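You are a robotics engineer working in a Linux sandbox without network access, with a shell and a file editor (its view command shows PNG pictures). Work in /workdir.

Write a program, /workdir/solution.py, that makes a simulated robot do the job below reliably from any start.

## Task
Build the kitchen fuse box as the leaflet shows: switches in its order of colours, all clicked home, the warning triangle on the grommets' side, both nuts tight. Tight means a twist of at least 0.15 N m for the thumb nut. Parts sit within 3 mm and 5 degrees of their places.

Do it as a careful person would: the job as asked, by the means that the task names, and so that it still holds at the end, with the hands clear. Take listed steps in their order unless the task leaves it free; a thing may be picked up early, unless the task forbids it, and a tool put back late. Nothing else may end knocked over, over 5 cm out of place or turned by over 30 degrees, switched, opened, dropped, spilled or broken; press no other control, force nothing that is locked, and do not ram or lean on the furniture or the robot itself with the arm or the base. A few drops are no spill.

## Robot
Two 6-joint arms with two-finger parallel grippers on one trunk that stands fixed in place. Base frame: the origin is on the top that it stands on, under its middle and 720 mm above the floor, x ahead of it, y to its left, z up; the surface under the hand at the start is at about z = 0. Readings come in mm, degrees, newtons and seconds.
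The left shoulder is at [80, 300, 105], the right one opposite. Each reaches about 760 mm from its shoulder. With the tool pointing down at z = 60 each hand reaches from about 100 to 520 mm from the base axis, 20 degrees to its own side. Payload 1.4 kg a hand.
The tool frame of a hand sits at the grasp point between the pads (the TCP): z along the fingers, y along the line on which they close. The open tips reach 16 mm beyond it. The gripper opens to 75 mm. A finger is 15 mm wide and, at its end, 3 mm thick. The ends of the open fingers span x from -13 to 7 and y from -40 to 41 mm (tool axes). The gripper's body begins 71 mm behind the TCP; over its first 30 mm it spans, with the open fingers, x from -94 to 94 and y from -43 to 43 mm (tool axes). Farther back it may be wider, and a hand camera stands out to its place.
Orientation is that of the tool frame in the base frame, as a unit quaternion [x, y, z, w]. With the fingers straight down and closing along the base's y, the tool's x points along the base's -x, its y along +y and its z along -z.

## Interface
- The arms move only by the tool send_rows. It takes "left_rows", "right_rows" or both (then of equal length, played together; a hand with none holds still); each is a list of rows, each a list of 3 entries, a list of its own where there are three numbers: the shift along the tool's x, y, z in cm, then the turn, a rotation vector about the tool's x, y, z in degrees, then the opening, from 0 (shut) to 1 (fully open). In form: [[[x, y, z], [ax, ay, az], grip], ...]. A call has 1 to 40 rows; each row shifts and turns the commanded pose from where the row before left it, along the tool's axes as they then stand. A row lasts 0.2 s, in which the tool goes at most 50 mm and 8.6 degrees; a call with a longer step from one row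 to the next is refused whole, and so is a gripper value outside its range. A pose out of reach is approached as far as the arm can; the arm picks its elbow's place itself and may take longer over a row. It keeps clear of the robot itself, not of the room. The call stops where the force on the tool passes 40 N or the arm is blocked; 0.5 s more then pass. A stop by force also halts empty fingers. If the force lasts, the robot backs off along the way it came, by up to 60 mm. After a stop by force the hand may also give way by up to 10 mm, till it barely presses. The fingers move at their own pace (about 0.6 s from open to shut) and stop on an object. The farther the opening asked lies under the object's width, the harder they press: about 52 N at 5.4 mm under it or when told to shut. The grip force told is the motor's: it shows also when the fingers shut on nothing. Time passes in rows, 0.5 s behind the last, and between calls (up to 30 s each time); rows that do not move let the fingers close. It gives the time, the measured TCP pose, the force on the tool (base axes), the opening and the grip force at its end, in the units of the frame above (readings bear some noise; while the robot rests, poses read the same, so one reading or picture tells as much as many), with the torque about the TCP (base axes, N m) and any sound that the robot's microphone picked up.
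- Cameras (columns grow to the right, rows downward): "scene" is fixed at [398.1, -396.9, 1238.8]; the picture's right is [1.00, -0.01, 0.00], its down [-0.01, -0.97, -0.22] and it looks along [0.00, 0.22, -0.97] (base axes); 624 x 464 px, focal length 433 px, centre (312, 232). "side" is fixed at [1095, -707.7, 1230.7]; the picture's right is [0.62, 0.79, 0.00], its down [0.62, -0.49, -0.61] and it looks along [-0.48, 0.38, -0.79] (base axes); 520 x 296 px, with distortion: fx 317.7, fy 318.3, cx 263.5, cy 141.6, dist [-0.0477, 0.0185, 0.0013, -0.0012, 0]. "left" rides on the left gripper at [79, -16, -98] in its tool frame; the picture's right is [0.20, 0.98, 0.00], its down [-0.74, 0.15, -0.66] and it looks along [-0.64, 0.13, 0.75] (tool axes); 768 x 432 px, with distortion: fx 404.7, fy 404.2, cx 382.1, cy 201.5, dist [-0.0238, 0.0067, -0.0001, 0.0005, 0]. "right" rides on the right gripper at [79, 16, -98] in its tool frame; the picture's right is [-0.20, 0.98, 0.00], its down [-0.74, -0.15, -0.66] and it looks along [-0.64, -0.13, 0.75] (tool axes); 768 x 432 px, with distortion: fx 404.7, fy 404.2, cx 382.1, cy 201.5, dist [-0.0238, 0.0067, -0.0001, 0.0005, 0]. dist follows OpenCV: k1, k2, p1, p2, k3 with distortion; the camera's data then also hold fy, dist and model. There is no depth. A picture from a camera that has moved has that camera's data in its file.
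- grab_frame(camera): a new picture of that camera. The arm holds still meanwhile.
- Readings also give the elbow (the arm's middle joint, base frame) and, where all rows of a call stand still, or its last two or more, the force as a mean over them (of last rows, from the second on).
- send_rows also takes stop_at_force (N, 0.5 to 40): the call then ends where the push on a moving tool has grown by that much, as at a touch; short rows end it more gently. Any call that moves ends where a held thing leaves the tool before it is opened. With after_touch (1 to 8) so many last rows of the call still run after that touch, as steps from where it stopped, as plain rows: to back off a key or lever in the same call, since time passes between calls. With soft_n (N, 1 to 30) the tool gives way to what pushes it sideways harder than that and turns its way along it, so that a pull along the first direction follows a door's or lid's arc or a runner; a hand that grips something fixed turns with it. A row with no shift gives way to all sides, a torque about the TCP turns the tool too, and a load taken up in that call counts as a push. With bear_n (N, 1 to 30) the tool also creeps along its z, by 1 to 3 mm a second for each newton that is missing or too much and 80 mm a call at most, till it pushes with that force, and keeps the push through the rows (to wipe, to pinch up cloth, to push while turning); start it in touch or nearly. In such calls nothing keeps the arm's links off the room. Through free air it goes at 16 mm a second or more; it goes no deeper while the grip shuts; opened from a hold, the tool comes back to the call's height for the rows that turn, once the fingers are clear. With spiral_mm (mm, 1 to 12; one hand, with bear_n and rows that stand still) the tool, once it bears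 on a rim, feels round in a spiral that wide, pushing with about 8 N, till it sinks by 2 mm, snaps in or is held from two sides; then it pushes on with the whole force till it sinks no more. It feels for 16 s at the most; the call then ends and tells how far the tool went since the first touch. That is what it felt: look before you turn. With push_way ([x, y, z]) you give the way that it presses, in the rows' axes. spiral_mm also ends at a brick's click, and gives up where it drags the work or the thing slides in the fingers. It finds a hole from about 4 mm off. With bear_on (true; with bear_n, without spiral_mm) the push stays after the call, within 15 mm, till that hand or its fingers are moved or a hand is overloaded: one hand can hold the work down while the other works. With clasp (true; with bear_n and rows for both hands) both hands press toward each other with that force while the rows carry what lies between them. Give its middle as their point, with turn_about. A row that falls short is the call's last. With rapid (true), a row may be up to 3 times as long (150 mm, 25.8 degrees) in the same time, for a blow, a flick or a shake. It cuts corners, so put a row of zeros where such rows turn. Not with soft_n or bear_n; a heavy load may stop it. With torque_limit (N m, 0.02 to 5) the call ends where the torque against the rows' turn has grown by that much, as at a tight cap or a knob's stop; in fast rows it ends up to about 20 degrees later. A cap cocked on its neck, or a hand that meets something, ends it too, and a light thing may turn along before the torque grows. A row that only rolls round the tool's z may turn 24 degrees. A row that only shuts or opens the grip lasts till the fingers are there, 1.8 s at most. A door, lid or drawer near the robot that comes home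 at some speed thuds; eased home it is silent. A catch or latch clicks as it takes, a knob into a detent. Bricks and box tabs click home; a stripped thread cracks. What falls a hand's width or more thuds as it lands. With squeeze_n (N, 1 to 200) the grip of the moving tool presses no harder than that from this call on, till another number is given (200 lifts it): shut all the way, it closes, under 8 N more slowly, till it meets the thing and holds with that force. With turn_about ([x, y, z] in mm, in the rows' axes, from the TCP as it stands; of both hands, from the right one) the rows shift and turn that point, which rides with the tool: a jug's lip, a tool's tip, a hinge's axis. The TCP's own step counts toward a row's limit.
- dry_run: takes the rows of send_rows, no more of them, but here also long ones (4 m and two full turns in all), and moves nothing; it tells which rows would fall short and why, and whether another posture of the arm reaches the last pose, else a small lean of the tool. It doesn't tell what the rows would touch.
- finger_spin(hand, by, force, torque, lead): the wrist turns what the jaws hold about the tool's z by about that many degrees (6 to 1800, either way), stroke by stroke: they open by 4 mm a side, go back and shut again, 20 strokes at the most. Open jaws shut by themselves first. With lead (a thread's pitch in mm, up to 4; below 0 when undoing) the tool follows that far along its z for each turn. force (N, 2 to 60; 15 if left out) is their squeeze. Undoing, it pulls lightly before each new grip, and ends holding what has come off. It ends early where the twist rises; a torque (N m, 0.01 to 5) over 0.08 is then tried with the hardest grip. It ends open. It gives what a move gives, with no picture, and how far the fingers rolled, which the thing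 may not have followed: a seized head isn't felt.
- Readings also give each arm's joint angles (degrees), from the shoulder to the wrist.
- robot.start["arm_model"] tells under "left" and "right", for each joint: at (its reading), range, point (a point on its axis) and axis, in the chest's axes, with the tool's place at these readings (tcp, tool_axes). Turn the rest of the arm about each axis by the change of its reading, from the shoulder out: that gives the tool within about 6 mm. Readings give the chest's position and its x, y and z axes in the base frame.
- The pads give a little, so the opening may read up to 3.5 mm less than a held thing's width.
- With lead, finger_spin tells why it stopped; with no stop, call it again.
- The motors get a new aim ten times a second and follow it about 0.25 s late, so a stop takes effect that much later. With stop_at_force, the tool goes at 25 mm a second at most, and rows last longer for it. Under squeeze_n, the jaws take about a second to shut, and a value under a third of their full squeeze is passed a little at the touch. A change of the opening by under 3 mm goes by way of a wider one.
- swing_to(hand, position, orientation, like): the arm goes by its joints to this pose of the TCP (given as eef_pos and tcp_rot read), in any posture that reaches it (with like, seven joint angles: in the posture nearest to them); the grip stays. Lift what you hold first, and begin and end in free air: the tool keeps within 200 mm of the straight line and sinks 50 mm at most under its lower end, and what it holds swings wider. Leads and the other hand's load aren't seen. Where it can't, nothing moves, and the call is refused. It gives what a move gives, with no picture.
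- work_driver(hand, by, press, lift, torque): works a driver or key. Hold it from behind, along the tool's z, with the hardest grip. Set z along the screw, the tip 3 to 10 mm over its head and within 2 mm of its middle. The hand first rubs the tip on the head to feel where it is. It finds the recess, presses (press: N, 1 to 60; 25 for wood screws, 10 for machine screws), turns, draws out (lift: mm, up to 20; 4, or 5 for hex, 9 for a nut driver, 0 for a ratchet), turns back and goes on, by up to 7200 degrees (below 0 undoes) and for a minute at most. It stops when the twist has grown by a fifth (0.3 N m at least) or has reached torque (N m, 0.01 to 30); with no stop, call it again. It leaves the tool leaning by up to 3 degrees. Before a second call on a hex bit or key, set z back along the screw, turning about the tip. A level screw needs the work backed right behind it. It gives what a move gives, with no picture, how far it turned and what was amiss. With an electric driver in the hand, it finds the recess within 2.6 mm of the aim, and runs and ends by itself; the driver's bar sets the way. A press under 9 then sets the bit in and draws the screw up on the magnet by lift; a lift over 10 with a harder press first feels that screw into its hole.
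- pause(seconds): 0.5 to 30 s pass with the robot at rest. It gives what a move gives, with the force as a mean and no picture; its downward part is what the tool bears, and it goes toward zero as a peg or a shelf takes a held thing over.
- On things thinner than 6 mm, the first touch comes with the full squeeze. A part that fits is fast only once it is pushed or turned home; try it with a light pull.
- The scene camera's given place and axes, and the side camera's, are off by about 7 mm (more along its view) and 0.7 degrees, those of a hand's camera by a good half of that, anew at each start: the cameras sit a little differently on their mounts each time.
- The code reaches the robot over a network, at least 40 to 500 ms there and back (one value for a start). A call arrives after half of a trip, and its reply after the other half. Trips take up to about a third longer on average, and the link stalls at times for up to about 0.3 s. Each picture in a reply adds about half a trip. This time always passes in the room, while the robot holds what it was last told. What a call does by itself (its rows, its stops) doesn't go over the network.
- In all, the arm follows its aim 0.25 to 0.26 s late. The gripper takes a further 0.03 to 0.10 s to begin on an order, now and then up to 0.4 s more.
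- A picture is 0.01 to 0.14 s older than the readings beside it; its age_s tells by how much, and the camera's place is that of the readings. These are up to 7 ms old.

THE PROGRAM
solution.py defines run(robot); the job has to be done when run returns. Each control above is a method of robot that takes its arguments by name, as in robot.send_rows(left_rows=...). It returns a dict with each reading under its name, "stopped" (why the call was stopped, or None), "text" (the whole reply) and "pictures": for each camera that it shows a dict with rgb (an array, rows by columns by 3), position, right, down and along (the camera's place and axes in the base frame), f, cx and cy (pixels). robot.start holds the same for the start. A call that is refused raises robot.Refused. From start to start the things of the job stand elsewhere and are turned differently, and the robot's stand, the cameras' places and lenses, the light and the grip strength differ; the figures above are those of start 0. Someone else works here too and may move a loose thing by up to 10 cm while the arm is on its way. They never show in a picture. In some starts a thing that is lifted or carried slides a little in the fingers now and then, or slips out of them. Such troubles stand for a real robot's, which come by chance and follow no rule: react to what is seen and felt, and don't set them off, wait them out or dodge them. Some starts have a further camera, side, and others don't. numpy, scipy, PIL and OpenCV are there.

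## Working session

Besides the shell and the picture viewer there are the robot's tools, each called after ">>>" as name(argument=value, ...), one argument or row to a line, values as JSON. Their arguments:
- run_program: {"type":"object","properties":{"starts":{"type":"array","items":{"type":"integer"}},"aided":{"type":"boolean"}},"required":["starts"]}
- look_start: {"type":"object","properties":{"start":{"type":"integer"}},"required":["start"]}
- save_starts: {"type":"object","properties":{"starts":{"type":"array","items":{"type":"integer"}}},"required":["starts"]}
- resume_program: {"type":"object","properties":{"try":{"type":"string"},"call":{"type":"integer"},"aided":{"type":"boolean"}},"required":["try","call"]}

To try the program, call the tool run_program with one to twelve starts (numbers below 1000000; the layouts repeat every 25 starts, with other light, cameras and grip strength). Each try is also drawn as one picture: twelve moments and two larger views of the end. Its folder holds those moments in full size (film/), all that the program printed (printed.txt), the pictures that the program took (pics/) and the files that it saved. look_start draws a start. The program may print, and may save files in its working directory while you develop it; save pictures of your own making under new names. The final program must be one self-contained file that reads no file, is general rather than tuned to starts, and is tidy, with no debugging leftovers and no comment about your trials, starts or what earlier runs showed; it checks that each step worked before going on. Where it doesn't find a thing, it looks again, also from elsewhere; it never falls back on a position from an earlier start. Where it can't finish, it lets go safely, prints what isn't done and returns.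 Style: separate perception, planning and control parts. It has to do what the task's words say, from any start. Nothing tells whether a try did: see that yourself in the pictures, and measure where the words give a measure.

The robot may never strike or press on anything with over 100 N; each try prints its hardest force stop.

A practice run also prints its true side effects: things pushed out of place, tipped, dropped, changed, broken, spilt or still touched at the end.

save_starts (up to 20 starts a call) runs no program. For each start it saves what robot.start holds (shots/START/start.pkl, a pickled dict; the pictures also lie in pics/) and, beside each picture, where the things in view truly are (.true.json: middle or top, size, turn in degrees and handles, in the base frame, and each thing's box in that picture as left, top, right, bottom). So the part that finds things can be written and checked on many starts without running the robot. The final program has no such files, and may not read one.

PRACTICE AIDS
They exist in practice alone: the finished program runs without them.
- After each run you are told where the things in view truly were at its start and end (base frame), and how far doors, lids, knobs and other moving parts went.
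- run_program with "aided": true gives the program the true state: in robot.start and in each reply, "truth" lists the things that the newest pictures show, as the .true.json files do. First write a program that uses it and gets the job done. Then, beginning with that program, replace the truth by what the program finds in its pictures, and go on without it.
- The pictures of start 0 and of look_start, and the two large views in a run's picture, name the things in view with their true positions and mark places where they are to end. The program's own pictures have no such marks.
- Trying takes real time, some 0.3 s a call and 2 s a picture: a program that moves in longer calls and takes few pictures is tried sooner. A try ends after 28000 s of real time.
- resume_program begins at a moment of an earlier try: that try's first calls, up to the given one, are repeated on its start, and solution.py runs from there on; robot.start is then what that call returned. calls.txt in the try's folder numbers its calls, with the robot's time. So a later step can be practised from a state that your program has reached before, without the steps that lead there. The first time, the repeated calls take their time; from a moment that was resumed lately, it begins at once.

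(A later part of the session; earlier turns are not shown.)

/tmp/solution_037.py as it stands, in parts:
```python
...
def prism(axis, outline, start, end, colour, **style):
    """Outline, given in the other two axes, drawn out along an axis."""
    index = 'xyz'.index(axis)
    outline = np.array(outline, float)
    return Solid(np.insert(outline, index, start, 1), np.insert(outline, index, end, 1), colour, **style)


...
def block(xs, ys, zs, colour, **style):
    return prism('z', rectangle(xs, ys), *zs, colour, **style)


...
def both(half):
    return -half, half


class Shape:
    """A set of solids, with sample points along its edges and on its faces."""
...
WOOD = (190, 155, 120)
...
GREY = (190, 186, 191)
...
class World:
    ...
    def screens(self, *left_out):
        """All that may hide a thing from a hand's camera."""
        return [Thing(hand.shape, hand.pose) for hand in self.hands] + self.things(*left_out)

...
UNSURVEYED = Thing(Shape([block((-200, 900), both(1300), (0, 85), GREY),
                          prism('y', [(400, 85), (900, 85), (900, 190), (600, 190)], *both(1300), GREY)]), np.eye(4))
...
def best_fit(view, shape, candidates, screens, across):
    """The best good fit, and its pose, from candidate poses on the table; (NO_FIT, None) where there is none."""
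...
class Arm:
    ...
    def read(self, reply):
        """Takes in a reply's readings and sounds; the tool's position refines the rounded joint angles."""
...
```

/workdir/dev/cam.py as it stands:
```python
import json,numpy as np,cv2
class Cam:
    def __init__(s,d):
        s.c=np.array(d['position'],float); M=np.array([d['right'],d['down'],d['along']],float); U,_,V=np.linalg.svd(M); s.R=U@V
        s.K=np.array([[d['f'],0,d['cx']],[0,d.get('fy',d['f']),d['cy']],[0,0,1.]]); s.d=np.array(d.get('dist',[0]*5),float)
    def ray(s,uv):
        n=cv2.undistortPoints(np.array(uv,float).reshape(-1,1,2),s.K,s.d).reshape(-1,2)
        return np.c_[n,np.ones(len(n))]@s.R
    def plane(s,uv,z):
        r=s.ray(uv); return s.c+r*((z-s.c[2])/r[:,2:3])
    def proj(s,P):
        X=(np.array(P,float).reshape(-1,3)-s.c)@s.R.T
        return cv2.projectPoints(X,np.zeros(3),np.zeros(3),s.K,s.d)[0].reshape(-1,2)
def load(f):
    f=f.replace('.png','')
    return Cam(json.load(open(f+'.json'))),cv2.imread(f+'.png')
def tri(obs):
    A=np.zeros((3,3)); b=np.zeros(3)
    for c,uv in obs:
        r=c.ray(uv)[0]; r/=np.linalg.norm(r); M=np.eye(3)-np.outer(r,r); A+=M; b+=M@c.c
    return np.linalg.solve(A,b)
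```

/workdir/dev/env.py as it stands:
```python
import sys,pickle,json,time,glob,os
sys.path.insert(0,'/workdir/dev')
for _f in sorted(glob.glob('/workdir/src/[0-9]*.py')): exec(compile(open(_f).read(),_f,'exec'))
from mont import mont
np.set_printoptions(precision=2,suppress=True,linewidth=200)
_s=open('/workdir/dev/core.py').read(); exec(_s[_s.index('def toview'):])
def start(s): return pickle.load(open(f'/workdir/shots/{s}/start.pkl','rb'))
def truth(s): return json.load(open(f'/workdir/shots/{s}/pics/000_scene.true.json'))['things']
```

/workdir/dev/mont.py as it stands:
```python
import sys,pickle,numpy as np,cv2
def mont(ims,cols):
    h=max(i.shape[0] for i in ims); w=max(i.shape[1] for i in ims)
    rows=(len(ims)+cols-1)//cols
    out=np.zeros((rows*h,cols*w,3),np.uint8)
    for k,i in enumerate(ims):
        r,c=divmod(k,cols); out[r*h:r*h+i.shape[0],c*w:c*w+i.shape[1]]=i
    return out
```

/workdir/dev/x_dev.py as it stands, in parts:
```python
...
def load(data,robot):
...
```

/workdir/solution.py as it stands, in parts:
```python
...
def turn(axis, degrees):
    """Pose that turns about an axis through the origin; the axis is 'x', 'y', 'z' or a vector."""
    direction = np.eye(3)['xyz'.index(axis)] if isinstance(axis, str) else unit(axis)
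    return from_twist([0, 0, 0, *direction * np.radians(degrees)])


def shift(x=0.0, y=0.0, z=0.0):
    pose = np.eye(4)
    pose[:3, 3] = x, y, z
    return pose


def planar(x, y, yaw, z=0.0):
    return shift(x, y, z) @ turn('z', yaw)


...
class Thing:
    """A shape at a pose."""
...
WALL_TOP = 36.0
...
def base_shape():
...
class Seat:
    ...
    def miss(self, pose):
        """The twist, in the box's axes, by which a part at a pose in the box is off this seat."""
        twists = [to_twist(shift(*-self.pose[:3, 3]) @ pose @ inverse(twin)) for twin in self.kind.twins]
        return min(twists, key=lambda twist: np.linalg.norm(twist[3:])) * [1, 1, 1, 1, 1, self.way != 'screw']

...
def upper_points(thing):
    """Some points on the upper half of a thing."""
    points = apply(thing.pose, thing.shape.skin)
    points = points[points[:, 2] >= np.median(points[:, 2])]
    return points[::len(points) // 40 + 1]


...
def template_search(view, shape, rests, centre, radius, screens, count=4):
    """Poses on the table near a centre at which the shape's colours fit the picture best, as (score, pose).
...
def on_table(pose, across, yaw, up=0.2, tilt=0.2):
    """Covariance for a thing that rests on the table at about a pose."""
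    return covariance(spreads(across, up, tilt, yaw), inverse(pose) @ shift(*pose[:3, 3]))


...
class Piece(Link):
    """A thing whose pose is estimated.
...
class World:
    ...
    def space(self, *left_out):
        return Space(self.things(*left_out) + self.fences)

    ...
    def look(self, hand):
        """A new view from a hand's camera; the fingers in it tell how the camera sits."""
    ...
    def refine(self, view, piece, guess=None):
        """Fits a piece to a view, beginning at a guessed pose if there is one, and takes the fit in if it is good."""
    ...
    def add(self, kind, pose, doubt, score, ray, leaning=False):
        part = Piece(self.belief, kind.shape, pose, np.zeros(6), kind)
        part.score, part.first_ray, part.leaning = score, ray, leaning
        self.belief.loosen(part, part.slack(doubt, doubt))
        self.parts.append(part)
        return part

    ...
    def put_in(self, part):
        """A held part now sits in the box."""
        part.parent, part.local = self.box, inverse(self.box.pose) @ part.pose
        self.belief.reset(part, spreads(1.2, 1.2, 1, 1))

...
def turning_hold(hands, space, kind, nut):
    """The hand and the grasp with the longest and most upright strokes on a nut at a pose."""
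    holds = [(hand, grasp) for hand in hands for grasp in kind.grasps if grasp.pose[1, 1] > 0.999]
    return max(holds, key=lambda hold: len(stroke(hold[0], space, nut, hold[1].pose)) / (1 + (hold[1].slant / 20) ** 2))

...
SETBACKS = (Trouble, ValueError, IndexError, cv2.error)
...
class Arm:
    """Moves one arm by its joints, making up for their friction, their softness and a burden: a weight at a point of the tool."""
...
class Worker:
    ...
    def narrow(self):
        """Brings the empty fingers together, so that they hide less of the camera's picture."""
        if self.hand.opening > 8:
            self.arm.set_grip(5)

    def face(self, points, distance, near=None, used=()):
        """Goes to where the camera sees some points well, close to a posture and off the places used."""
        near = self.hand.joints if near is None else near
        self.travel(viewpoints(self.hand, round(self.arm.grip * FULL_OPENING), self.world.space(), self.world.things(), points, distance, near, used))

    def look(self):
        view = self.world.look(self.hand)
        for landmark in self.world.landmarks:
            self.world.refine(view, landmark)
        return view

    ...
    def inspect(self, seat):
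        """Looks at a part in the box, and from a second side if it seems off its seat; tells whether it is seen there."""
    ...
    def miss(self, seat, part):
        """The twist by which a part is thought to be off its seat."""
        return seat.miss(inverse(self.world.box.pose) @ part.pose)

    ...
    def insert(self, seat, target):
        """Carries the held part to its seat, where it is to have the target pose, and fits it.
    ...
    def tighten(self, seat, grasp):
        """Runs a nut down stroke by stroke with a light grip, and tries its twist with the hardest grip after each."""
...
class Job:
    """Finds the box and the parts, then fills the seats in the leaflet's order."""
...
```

```bash
cd /workdir; export OMP_NUM_THREADS=1 OPENBLAS_NUM_THREADS=1; python dev/nuth.py runs/037_start137 331 20 1272 1277 1280 1287 1289 1303; python - <<'E'
import glob,cv2,sys
sys.path.insert(0,'dev')
from mont import mont
ims=[]
for n in (1163,1272,1289,1303):
    im=cv2.imread(glob.glob(f'runs/037_start137/pics/{n}_*.png')[0]); cv2.putText(im,f'{n}',(5,20),0,0.6,(0,255,255),2); ims.append(im)
cv2.imwrite('/tmp/m137b.png',mont(ims,2))
E
cmp solution.py runs/037_start137/solution.py && echo same; grep -nE "open\(|pickle|truth|\.true|sleep|TODO|trial|start [0-9]|debug" solution.py; grep -n "print(" solution.py; head -18 solution.py
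```

```text
1272_right cover 1.48 | nut1 h -1.3 (1.53)
 1277_left cover 1.61
 1280_left cover 1.65
 1287_left cover 1.34
 1289_left cover 1.35 | nut1 h 5.4 (1.44)
 1303_left cover 1.45
same
3157:                print(f'Trying again, as {trouble}.')
3183:        print('Not done: ' + ', '.join(undone) + '.' if undone else 'The fuse box is built.')
3193:        print(f'Stopped, as {trouble}.')
"""Builds the kitchen fuse box of the leaflet with a two-armed robot.

Lengths are in mm and angles in degrees unless told otherwise. Poses are 4 x 4 matrices, twists are
(shift in mm, rotation vector in radians).
"""
import contextlib
import copy
import functools
import itertools
import re

import cv2
import numpy as np
from scipy.sparse.csgraph import dijkstra
from scipy.spatial.transform import Rotation


# ======================================================================================================
```

View /tmp/m137b.png

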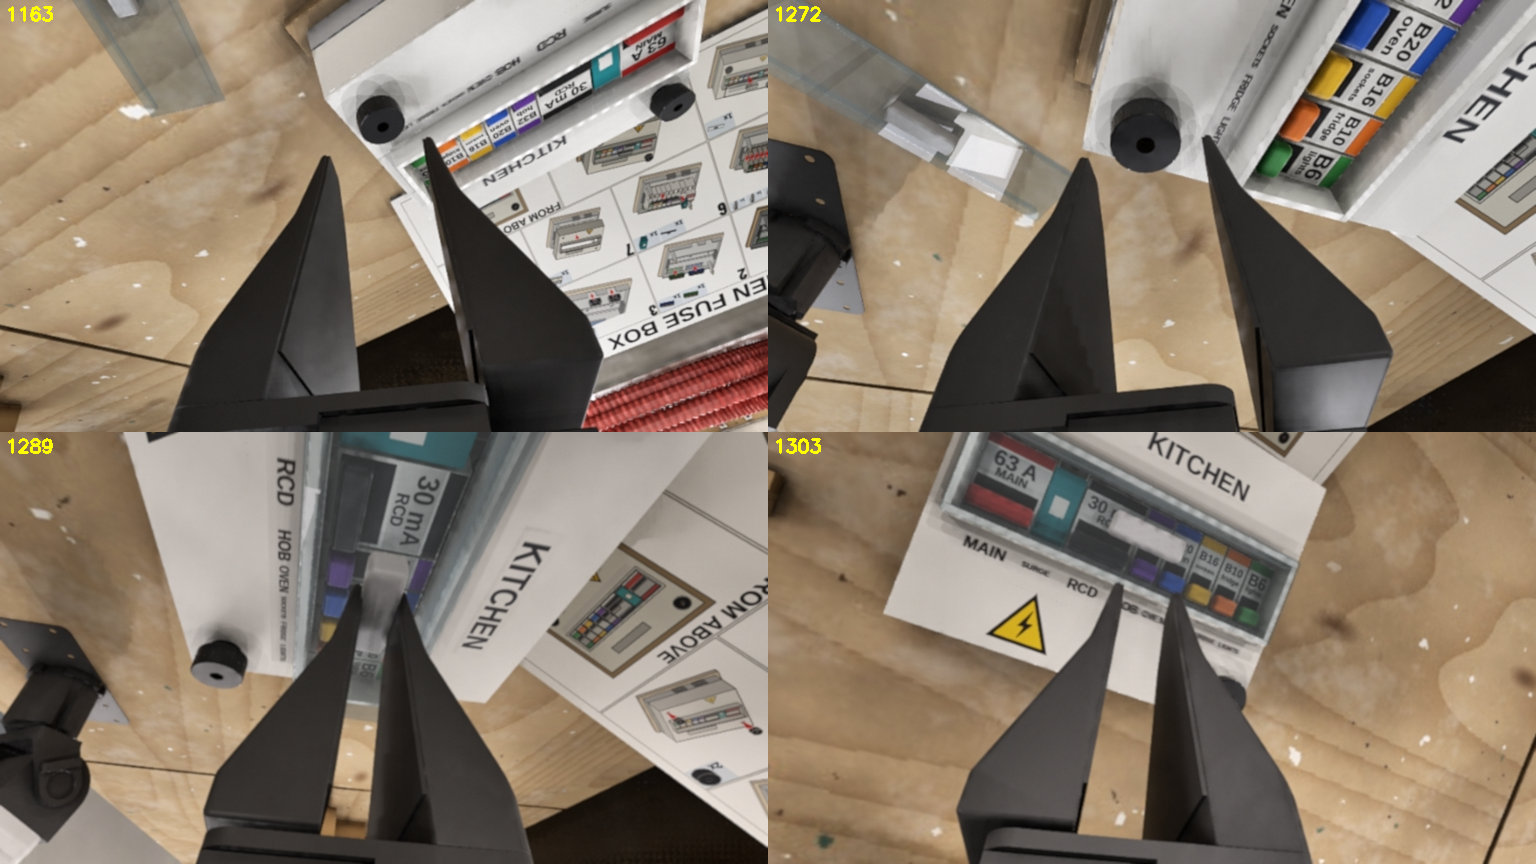

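```bash
cd /workdir; tail -3 runs/037_start137/calls.txt; cp /tmp/solution_037.py solution.py; cat >> solution.py <<'E'


def run(robot):
    job = Job(robot)
    world = job.world
    pose = planar(330, 20, -90)
    world.box = Piece(world.belief, base_shape(), pose, on_table(pose, 3, 0.5))
    seats = job.seats
    for seat in seats[-4:]:
        part = world.add(seat.kind, pose @ seat.pose, 1, 2, np.zeros(3))
        world.put_in(part)
        seat.part = part
    grab = robot.grab_frame

    class Spy:
        def __getattr__(self, name):
            return getattr(robot, name)

        def grab_frame(self, **k):
            reply = grab(**k)
            truth = reply.get('truth') or []
            truth = truth.get('things', []) if isinstance(truth, dict) else truth
            for thing in truth:
                if 'nut' in str(thing.get('name')):
                    print('TRUE', thing.get('name'), thing.get('middle'))
            return reply

    world.robot = Spy()
    sweep = Arm.sweep

    def logged(self, poses, force, point):
        twist = sweep(self, poses, force, point)
        print('sweep', len(poses), 'twist', twist)
        return twist

    Arm.sweep = logged
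    for seat in seats[-3:-1]:
        try:
            hand, grasp = turning_hold(world.hands, world.space(seat.part), seat.kind, world.box.pose @ seat.pose)
            worker, used = job.worker(hand), []
            worker.narrow()
            for _ in range(4):
                worker.face(upper_points(seats[-4].part), 300, used=used)
                view = world.look(hand)
                used.append(view.pose[:3, 3])
                cover = seats[-4].part
                found = template_search(view, cover.shape, [shift(z=WALL_TOP) @ turn('z', yaw) for yaw in range(-100, -79, 5)], cover.pose[:2, 3], 70, [Thing(hand.shape, hand.pose)], 1)
                print(hand.side, 'cover fit', round(world.refine(view, cover, found[0][1]).score, 2))
            print('seen', worker.inspect(seat), seat.miss(seat.part.local)[:3].round(1))
            worker.tighten(seat, grasp)
            print('home', seat.home)
        except SETBACKS as trouble:
            print('trouble', trouble)
E
python -c "import solution"
```

```text
1238 2556.6 s send_rows
1239 2557.7 s send_rows
1240 2558.5 s swing_to
```

>>> resume_program(
  try="037_start137",
  call=1240,
  aided=true,
)

```text
start 137: the program crashed; ended at 2559 s after 0 calls; force stops 0; side effects: none; picture: runs/038_start137/film.png
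truly, at the start (base frame, mm): busbar comb middle [154.0, 16.0, 5.0], turned 56.0 degrees; cable grommet middle [370.0, -150.0, 10.0], turned 55.0 degrees; cable grommet middle [198.0, -261.0, 10.0], turned -57.0 degrees; fuse box cover middle [516.0, -362.0, 34.0], turned 51.0 degrees; red main switch middle [470.0, 384.0, 41.0], turned -86.0 degrees; surge protector base middle [572.0, 359.0, 29.0], turned 149.0 degrees; black leakage switch middle [209.0, 478.0, 41.0], turned -173.0 degrees; purple hob breaker middle [371.0, 306.0, 41.0], turned -84.0 degrees; blue oven breaker middle [374.0, 196.0, 41.0], turned -86.0 degrees; yellow socket breaker middle [384.0, 441.0, 41.0], turned -89.0 degrees; orange fridge breaker middle [393.0, 256.0, 41.0], turned -82.0 degrees; green light breaker middle [338.0, 376.0, 41.0], turned -115.0 degrees; surge cartridge middle [212.0, 252.0, 12.0], turned 132.0 degrees; blue neutral bar middle [335.0, 522.0, 12.0], turned -108.0 degrees; green earth bar middle [167.0, 127.0, 12.0], turned 105.0 degrees; clear window middle [157.0, -152.0, 9.0], turned -23.0 degrees
truly, at the end (base frame, mm): busbar comb middle [295.0, -16.0, 72.0], turned 90.0 degrees; cable grommet middle [247.0, 75.0, 26.0], turned 90.0 degrees; cable grommet middle [247.0, 20.0, 26.0], turned 90.0 degrees; fuse box cover middle [331.0, 20.0, 71.0], turned -90.0 degrees; red main switch middle [330.0, 92.0, 59.0], turned -90.0 degrees; surge protector base middle [330.0, 65.0, 48.0], turned -90.0 degrees; black leakage switch middle [330.0, 38.0, 59.0], turned -90.0 degrees; purple hob breaker middle [330.0, 11.0, 59.0], turned -90.0 degrees; blue oven breaker middle [330.0, -7.0, 59.0], turned -90.0 degrees; yellow socket breaker middle [330.0,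 -25.0, 59.0], turned -90.0 degrees; orange fridge breaker middle [330.0, -43.0, 59.0], turned -90.0 degrees; green light breaker middle [330.0, -61.0, 59.0], turned -90.0 degrees; surge cartridge middle [330.0, 65.0, 80.0], turned -90.0 degrees; blue neutral bar middle [394.0, 45.0, 28.0], turned 90.0 degrees; green earth bar middle [394.0, -35.0, 28.0], turned 90.0 degrees; clear window middle [331.0, 20.0, 110.0], turned -90.0 degrees
Traceback (most recent call last):
  File "solution.py", line 3198, in run
    job = Job(robot)
  File "solution.py", line 2957, in __init__
    self.world = World(robot, self.kinds + [kind.holder for kind in self.kinds if kind.holder])
                 ~~~~~^^^^^^^^^^^^^^^^^^^^^^^^^^^^^^^^^^^^^^^^^^^^^^^^^^^^^^^^^^^^^^^^^^^^^^^^^
  File "solution.py", line 1420, in __init__
    self.hands = [Hand(self.belief, robot.start, side) for side in ('left', 'right')]
                  ~~~~^^^^^^^^^^^^^^^^^^^^^^^^^^^^^^^^
  File "solution.py", line 1313, in __init__
    self.lens = View(start['pictures'][side])
                     ~~~~~~~~~~~~~~~~~^^^^^^
KeyError: 'left'
```

```bash
cd /workdir; cp solution.py /tmp/probe_nuts.py; cp /tmp/solution_037.py solution.py; cmp solution.py runs/037_start137/solution.py && echo restored
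```

```text
restored
```

```bash
cd /workdir; sed -n '/^class Hand/,/def moved_to/p' solution.py; grep -n "start\[" solution.py; sed -n '/^def template_search/,/^def [a-su-z]/p' solution.py | head -20; ls shots | tr '\n' ' '; grep -n "truth" dev/x_dev.py | head -5
```

```text
class Hand:
    """Where a tool truly is, given its arm's joint readings and what the pictures have taught."""

    SLACK = np.array([0.08, 0.08, 0.1, 0.15, 0.15, 0.15])

    def __init__(self, belief, start, side):
        self.belief, self.side = belief, side
        self.model = Kinematics(start, side)
        self.joints = self.model.home.copy()
        self.opening = start[side + '_grip_width']
        self.offset = Numbers(belief, [1.5, 1.5, 2, 2.5, 2.5, 3])
        self.sag = Numbers(belief, [0.001, 0.03, 0.04, 0.08, 0.15, 0.001], [0, 0.045, 0.04, 0.26, 0.25, 0])
        self.play = Numbers(belief, [0.001, 0.1, 0.001, 0.08, 0.08, 0.001], [0, 0.1, 0, 0.17, 0.17, 0])
        self.slack = Numbers(belief, self.SLACK)
        # The readings are about right at the start, whatever the joints' offsets: the arm's frame is shifted to suit.
        self.base = Link(belief, np.eye(4), covariance(np.r_[4, 4, 5, np.radians([0.25, 1.0, 0.01])], shift(*self.model.base)))
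        cancelling = np.vstack([-self.model.tool[:3, :3] @ self.model.jacobian(self.joints)[:3], np.zeros((3, 6))])
        belief.rewrite(self.base, [(self.base, np.eye(6)), (self.offset, cancelling)])
        self.link_shapes = [rod(*self.model.points[index:index + 2], 55).shape for index in (1, 2)]
        self.lens = View(start['pictures'][side])
        self.camera = Link(belief, inverse(self.model.tool) @ self.lens.pose, spreads(2.5, 3, 0.4, 0.4), self)

    def error(self, joints):
        """True angles less readings; for an array of postures, with the sag of the present one."""
        weight = self.model.weight(joints if np.ndim(joints) == 1 else self.joints)
        return self.offset.value + self.slack.value + self.sag.value * weight + self.play.value * np.tanh(weight / 0.1)

    def pose_at(self, joints):
        return self.base.pose @ self.model.forward(joints + self.error(joints))

    @property
    def pose(self):
        return self.pose_at(self.joints)

    @property
    def shape(self):
        return hand_shape(round(self.opening, 1))

    def links(self, joints):
        """Rough shapes of the upper arm and the forearm in a posture."""
        points = apply(self.base.pose, self.model.chain(joints + self.error(joints))[1])
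        return [Thing(shape, along(*points[index:index + 2])) for index, shape in enumerate(self.link_shapes, 1)]

    @property
    def body(self):
        """Rough shapes of the whole arm."""
        joint, camera, palm = self.model.chain(self.joints + self.error(self.joints))[1][3], self.camera.pose[:3, 3], apply(self.pose, [-44, 0, -110])
        wrist = [rod(apply(self.base.pose, joint), palm, 60), rod(palm, camera + 0.2 * (camera - palm), 28)]
        return self.links(self.joints) + wrist + [Thing(self.shape, self.pose)]

    def terms(self):
        jacobian, weight = self.model.jacobian(self.joints + self.error(self.joints)), self.model.weight(self.joints)
        own = [(self.offset, jacobian), (self.slack, jacobian), (self.sag, jacobian * weight), (self.play, jacobian * np.tanh(weight / 0.1))]
        return own + carried(self.base.terms(), inverse(self.base.pose) @ self.pose)

    def readings_for(self, pose):
        """The joint readings at which the tool truly has a pose, or each of an array of poses."""
        joints = self.model.solve(inverse(self.base.pose) @ pose)
        return joints - self.error(joints - self.offset.value)

    def moved_to(self, joints):
259:        model = start['arm_model'][side]
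260:        chest = frame(start['chest axes'], start['chest position'])
1303:        self.opening = start[side + '_grip_width']
1313:        self.lens = View(start['pictures'][side])
1975:    share = np.clip(((centres - start[..., None, :]) * along).sum(-1) / (along ** 2).sum(-1), 0, 1)
1976:    return np.linalg.norm(centres - start[..., None, :] - share[..., None] * along, axis=-1)
2352:                at_start[alike] += fingers_spare(self.space, pose, starts[hold % count])[1]
2960:        self.overhead = [name for name in ('scene', 'side') if name in robot.start['pictures']]
def template_search(view, shape, rests, centre, radius, screens, count=4):
    """Poses on the table near a centre at which the shape's colours fit the picture best, as (score, pose).

    The rests are the poses about the origin to try; the screens are things that may hide the shape.
    The radius may differ between x and y.
    """
    origin = view.pose[:3, 3]
    poses = shift(*centre) @ np.array(rests)
    corners = apply(poses, shape.corners)
    level = float(corners[..., 2].min() + corners[..., 2].max()) / 2
    pitch = max(shape.radius / 22, np.linalg.norm(np.r_[centre, level] - origin) / view.focal[0])
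    shadows = origin[:2] + (corners - origin)[..., :2] * (level - origin[2]) / np.minimum(corners[..., 2:] - origin[2], -20) - centre
    shadows = np.clip(shadows, *both(3 * shape.radius)) / pitch
    lows, highs = np.floor(shadows.min(1)).astype(int) - 4, np.ceil(shadows.max(1)).astype(int) + 5
    span = (np.ones(2) * radius / pitch).astype(int) + 1
    first, last = lows.min(0) - span, highs.max(0) + span
    ground = np.stack(np.meshgrid(*(middle + pitch * np.arange(*ends) for middle, *ends in zip(centre, first, last)), [level]), -1)[:, :, 0]
    pixels = view.project(ground)
    tones = tone(view.sample(pixels))
    depth, _, _, owner = cast(screens, origin, unit(ground[::2, ::2] - origin).reshape(-1, 3))
0 1 10 11 12 13 14 15 16 17 18 19 2 20 21 22 23 24 3 4 5 6 7 8 9 900 901 902 903 904 905 906 907 908 909 910 911 912 913 914 915 916 917 918 919 9:    def __init__(s,r): s.r=r; s.start=r.start; s.Refused=r.Refused; s.log=[('start',{},r.start,None)]; s.n=0; s.t=0; s.truth=r.start.get('truth'); s.wall=0; s.seen=list(s.truth or [])
20:                s.truth=o.get('truth')
21:                for t in s.truth or []: s.seen=[u for u in s.seen if not(u['name']==t['name'] and (t['name'] not in('thumb nut','cable grommet') or np.linalg.norm(np.subtract(u['centre'],t['centre']))<15))]+[t]
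22:            extra=[l for l in o['text'].split('\n') if not l.startswith(('t:','left_','right_','chest','truth'))]
63:def vs_truth(p):
```

>>> save_starts(
  starts=[137],
)

```text
shots/137: start.pkl, pics/000_scene.true.json, pics/000_right.true.json, pics/000_left.true.json, pics/000_side.true.json
```

```bash
cd /workdir; export OMP_NUM_THREADS=1 OPENBLAS_NUM_THREADS=1; python - <<'E'
import pickle,json,numpy as np
st=pickle.load(open('shots/137/start.pkl','rb'))
for p in st['pictures'].values(): p.pop('rgb')
st.pop('text',None)
js=json.dumps(st,default=lambda o:np.asarray(o).tolist())
probe='''

import json
FIRST = json.loads(%r)


def run(real):
    class Spy:
        start = FIRST

        def __getattr__(self, name):
            return getattr(real, name)

        def grab_frame(self, **k):
            reply = real.grab_frame(**k)
            for thing in reply.get('truth') or []:
                if 'nut' in thing['name']:
                    print('TRUE', thing['name'], thing.get('centre') or thing)
            return reply

    for picture in FIRST['pictures'].values():
        picture['rgb'] = np.full((432, 768, 3), WOOD, np.uint8)
    regain, sweep = Arm.regain_aim, Arm.sweep

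    def regained(self):
        if self.aim is None:
            self.read(real.pause(seconds=0.5))
        regain(self)

    def logged(self, poses, force, point):
        twist = sweep(self, poses, force, point)
        print('sweep', len(poses), 'twist', twist)
        return twist

    Arm.regain_aim, Arm.sweep = regained, logged
    job = Job(Spy())
    world, seats = job.world, job.seats
    world.fences = [UNSURVEYED]
    pose = planar(330, 20, -90)
    world.box = Piece(world.belief, base_shape(), pose, on_table(pose, 3, 0.5))
    for seat in seats[-4:]:
        seat.part = world.add(seat.kind, pose @ seat.pose, 1, 2, np.zeros(3))
        world.put_in(seat.part)
    cover = seats[-4].part
    for hand in world.hands:
        worker, used = job.worker(hand), []
        worker.narrow()
        for _ in range(4):
            worker.face(upper_points(cover), 300, used=used)
            view = world.look(hand)
            used.append(view.pose[:3, 3])
            found = template_search(view, cover.shape, [shift(z=WALL_TOP) @ turn('z', yaw) for yaw in range(-100, -79, 5)], cover.pose[:2, 3], 70, [Thing(hand.shape, hand.pose)], 2)
            guess = best_fit(view, cover.shape, [p for _, p in found], world.screens(cover), 16)[1]
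            print(hand.side, 'cover fit', round(world.refine(view, cover, guess).score, 2))
    world.fences = [Thing(Shape([block((-200, 900), both(1300), (0, 60), GREY), prism('y', [(450, 60), (900, 60), (900, 190), (620, 190)], *both(1300), GREY)]), np.eye(4))]
    for seat in seats[-3:-1][::-1]:
        try:
            hand, grasp = turning_hold(world.hands, world.space(seat.part), seat.kind, world.box.pose @ seat.pose)
            worker = job.worker(hand)
            print('seen', worker.inspect(seat), seat.miss(seat.part.local)[:3].round(1))
            worker.tighten(seat, grasp)
            print('home', seat.home)
        except SETBACKS as trouble:
            print('trouble', trouble)
'''%js
open('/tmp/probe_nuts.py','w').write(open('/tmp/solution_037.py').read()+probe)
E
cat > /tmp/fake.py <<'E'
import pickle,runpy,numpy as np,copy
ns=runpy.run_path('/tmp/probe_nuts.py'); st=pickle.load(open('/workdir/shots/137/start.pkl','rb'))
st['stopped']=None; st['text']=''
class R:
    Refused=KeyError; n=0
    def __getattr__(s,n):
        def f(**k): return st
        return f
ns['run'](R())
E
timeout 200 python /tmp/fake.py 2>&1 | tail -14
```

```text
left cover fit 0.0
left cover fit 0.0
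left cover fit 0.0
left cover fit 0.0
right cover fit 0.0
right cover fit 0.0
right cover fit 0.0
right cover fit 0.0
seen False [0. 0. 0.]
trouble the nut is not seen on its stud
seen False [0. 0. 0.]
trouble the nut is not seen on its stud
```

```bash
cd /workdir; cp /tmp/probe_nuts.py solution.py
```

```text
(no output)
```

>>> resume_program(
  try="037_start137",
  call=1240,
  aided=true,
)

```text
start 137: the program ran to its end; ended at 2692 s after 71 calls; force stops 0; side effects: none; picture: runs/040_start137/film.png
truly, at the start (base frame, mm): busbar comb middle [154.0, 16.0, 5.0], turned 56.0 degrees; cable grommet middle [370.0, -150.0, 10.0], turned 55.0 degrees; cable grommet middle [198.0, -261.0, 10.0], turned -57.0 degrees; fuse box cover middle [516.0, -362.0, 34.0], turned 51.0 degrees; red main switch middle [470.0, 384.0, 41.0], turned -86.0 degrees; surge protector base middle [572.0, 359.0, 29.0], turned 149.0 degrees; black leakage switch middle [209.0, 478.0, 41.0], turned -173.0 degrees; purple hob breaker middle [371.0, 306.0, 41.0], turned -84.0 degrees; blue oven breaker middle [374.0, 196.0, 41.0], turned -86.0 degrees; yellow socket breaker middle [384.0, 441.0, 41.0], turned -89.0 degrees; orange fridge breaker middle [393.0, 256.0, 41.0], turned -82.0 degrees; green light breaker middle [338.0, 376.0, 41.0], turned -115.0 degrees; surge cartridge middle [212.0, 252.0, 12.0], turned 132.0 degrees; blue neutral bar middle [335.0, 522.0, 12.0], turned -108.0 degrees; green earth bar middle [167.0, 127.0, 12.0], turned 105.0 degrees; clear window middle [157.0, -152.0, 9.0], turned -23.0 degrees
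truly, at the end (base frame, mm): cable grommet middle [247.0, 75.0, 26.0], turned 90.0 degrees; fuse box cover middle [331.0, 20.0, 71.0], turned -90.0 degrees; red main switch middle [330.0, 92.0, 59.0], turned -90.0 degrees; black leakage switch middle [330.0, 38.0, 59.0], turned -90.0 degrees; purple hob breaker middle [330.0, 11.0, 59.0], turned -90.0 degrees; blue oven breaker middle [330.0, -7.0, 59.0], turned -90.0 degrees; yellow socket breaker middle [330.0, -25.0, 59.0], turned -90.0 degrees; orange fridge breaker middle [330.0, -43.0, 59.0], turned -90.0 degrees; green light breaker middle [330.0, -61.0, 59.0], turned -90.0 degrees; surge cartridge middle [330.0, 65.0, 80.0], turned -90.0 degrees; clear window middle [331.0, 20.0, 110.0], turned -90.0 degrees; thumb nut middle [394.0, 105.0, 97.0], turned 149.0 degrees; thumb nut middle [266.0, -65.0, 97.0], turned 54.0 degrees; fuse box leaflet middle [607.0, 73.0, 89.0], turned -93.0 degrees; oak caddy middle [340.0, -710.0, 27.0], turned -90.0 degrees; oak caddy middle [285.0, -800.0, 27.0], turned -90.0 degrees
TRUE thumb nut [394.0, 105.0, 97.0]
TRUE thumb nut [266.0, -65.0, 97.0]
left cover fit 1.63
TRUE thumb nut [394.0, 105.0, 97.0]
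TRUE thumb nut [266.0, -65.0, 97.0]
left cover fit 1.74
TRUE thumb nut [394.0, 105.0, 97.0]
TRUE thumb nut [266.0, -65.0, 97.0]
left cover fit 1.83
TRUE thumb nut [394.0, 105.0, 97.0]
TRUE thumb nut [266.0, -65.0, 97.0]
left cover fit 1.78
TRUE thumb nut [394.0, 105.0, 97.0]
TRUE thumb nut [266.0, -65.0, 97.0]
right cover fit 1.95
TRUE thumb nut [394.0, 105.0, 97.0]
TRUE thumb nut [266.0, -65.0, 97.0]
right cover fit 1.8
TRUE thumb nut [394.0, 105.0, 97.0]
TRUE thumb nut [266.0, -65.0, 97.0]
right cover fit 1.69
TRUE thumb nut [394.0, 105.0, 97.0]
TRUE thumb nut [266.0, -65.0, 97.0]
right cover fit 1.84
TRUE thumb nut [394.0, 105.0, 97.0]
TRUE thumb nut [266.0, -65.0, 97.0]
seen True [-1.  -0.1  0.3]
TRUE thumb nut [394.0, 105.0, 97.0]
TRUE thumb nut [266.0, -65.0, 97.0]
sweep 28 twist 0.25
sweep 1 twist 0.41
sweep 1 twist 0.4
sweep 1 twist 0.43
TRUE thumb nut [394.0, 105.0, 97.0]
TRUE thumb nut [266.0, -65.0, 97.0]
home True
TRUE thumb nut [394.0, 105.0, 97.0]
TRUE thumb nut [266.0, -65.0, 97.0]
seen True [ 0.2  0.4 -0.3]
TRUE thumb nut [394.0, 105.0, 97.0]
TRUE thumb nut [266.0, -65.0, 97.0]
sweep 27 twist 0.14
sweep 1 twist 0.39
sweep 1 twist 0.39
sweep 1 twist 0.43
TRUE thumb nut [394.0, 105.0, 97.0]
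TRUE thumb nut [266.0, -65.0, 97.0]
home True
```

```bash
cd /workdir; cp /tmp/solution_037.py solution.py; cmp solution.py runs/037_start137/solution.py && echo restored
```

```text
restored
```

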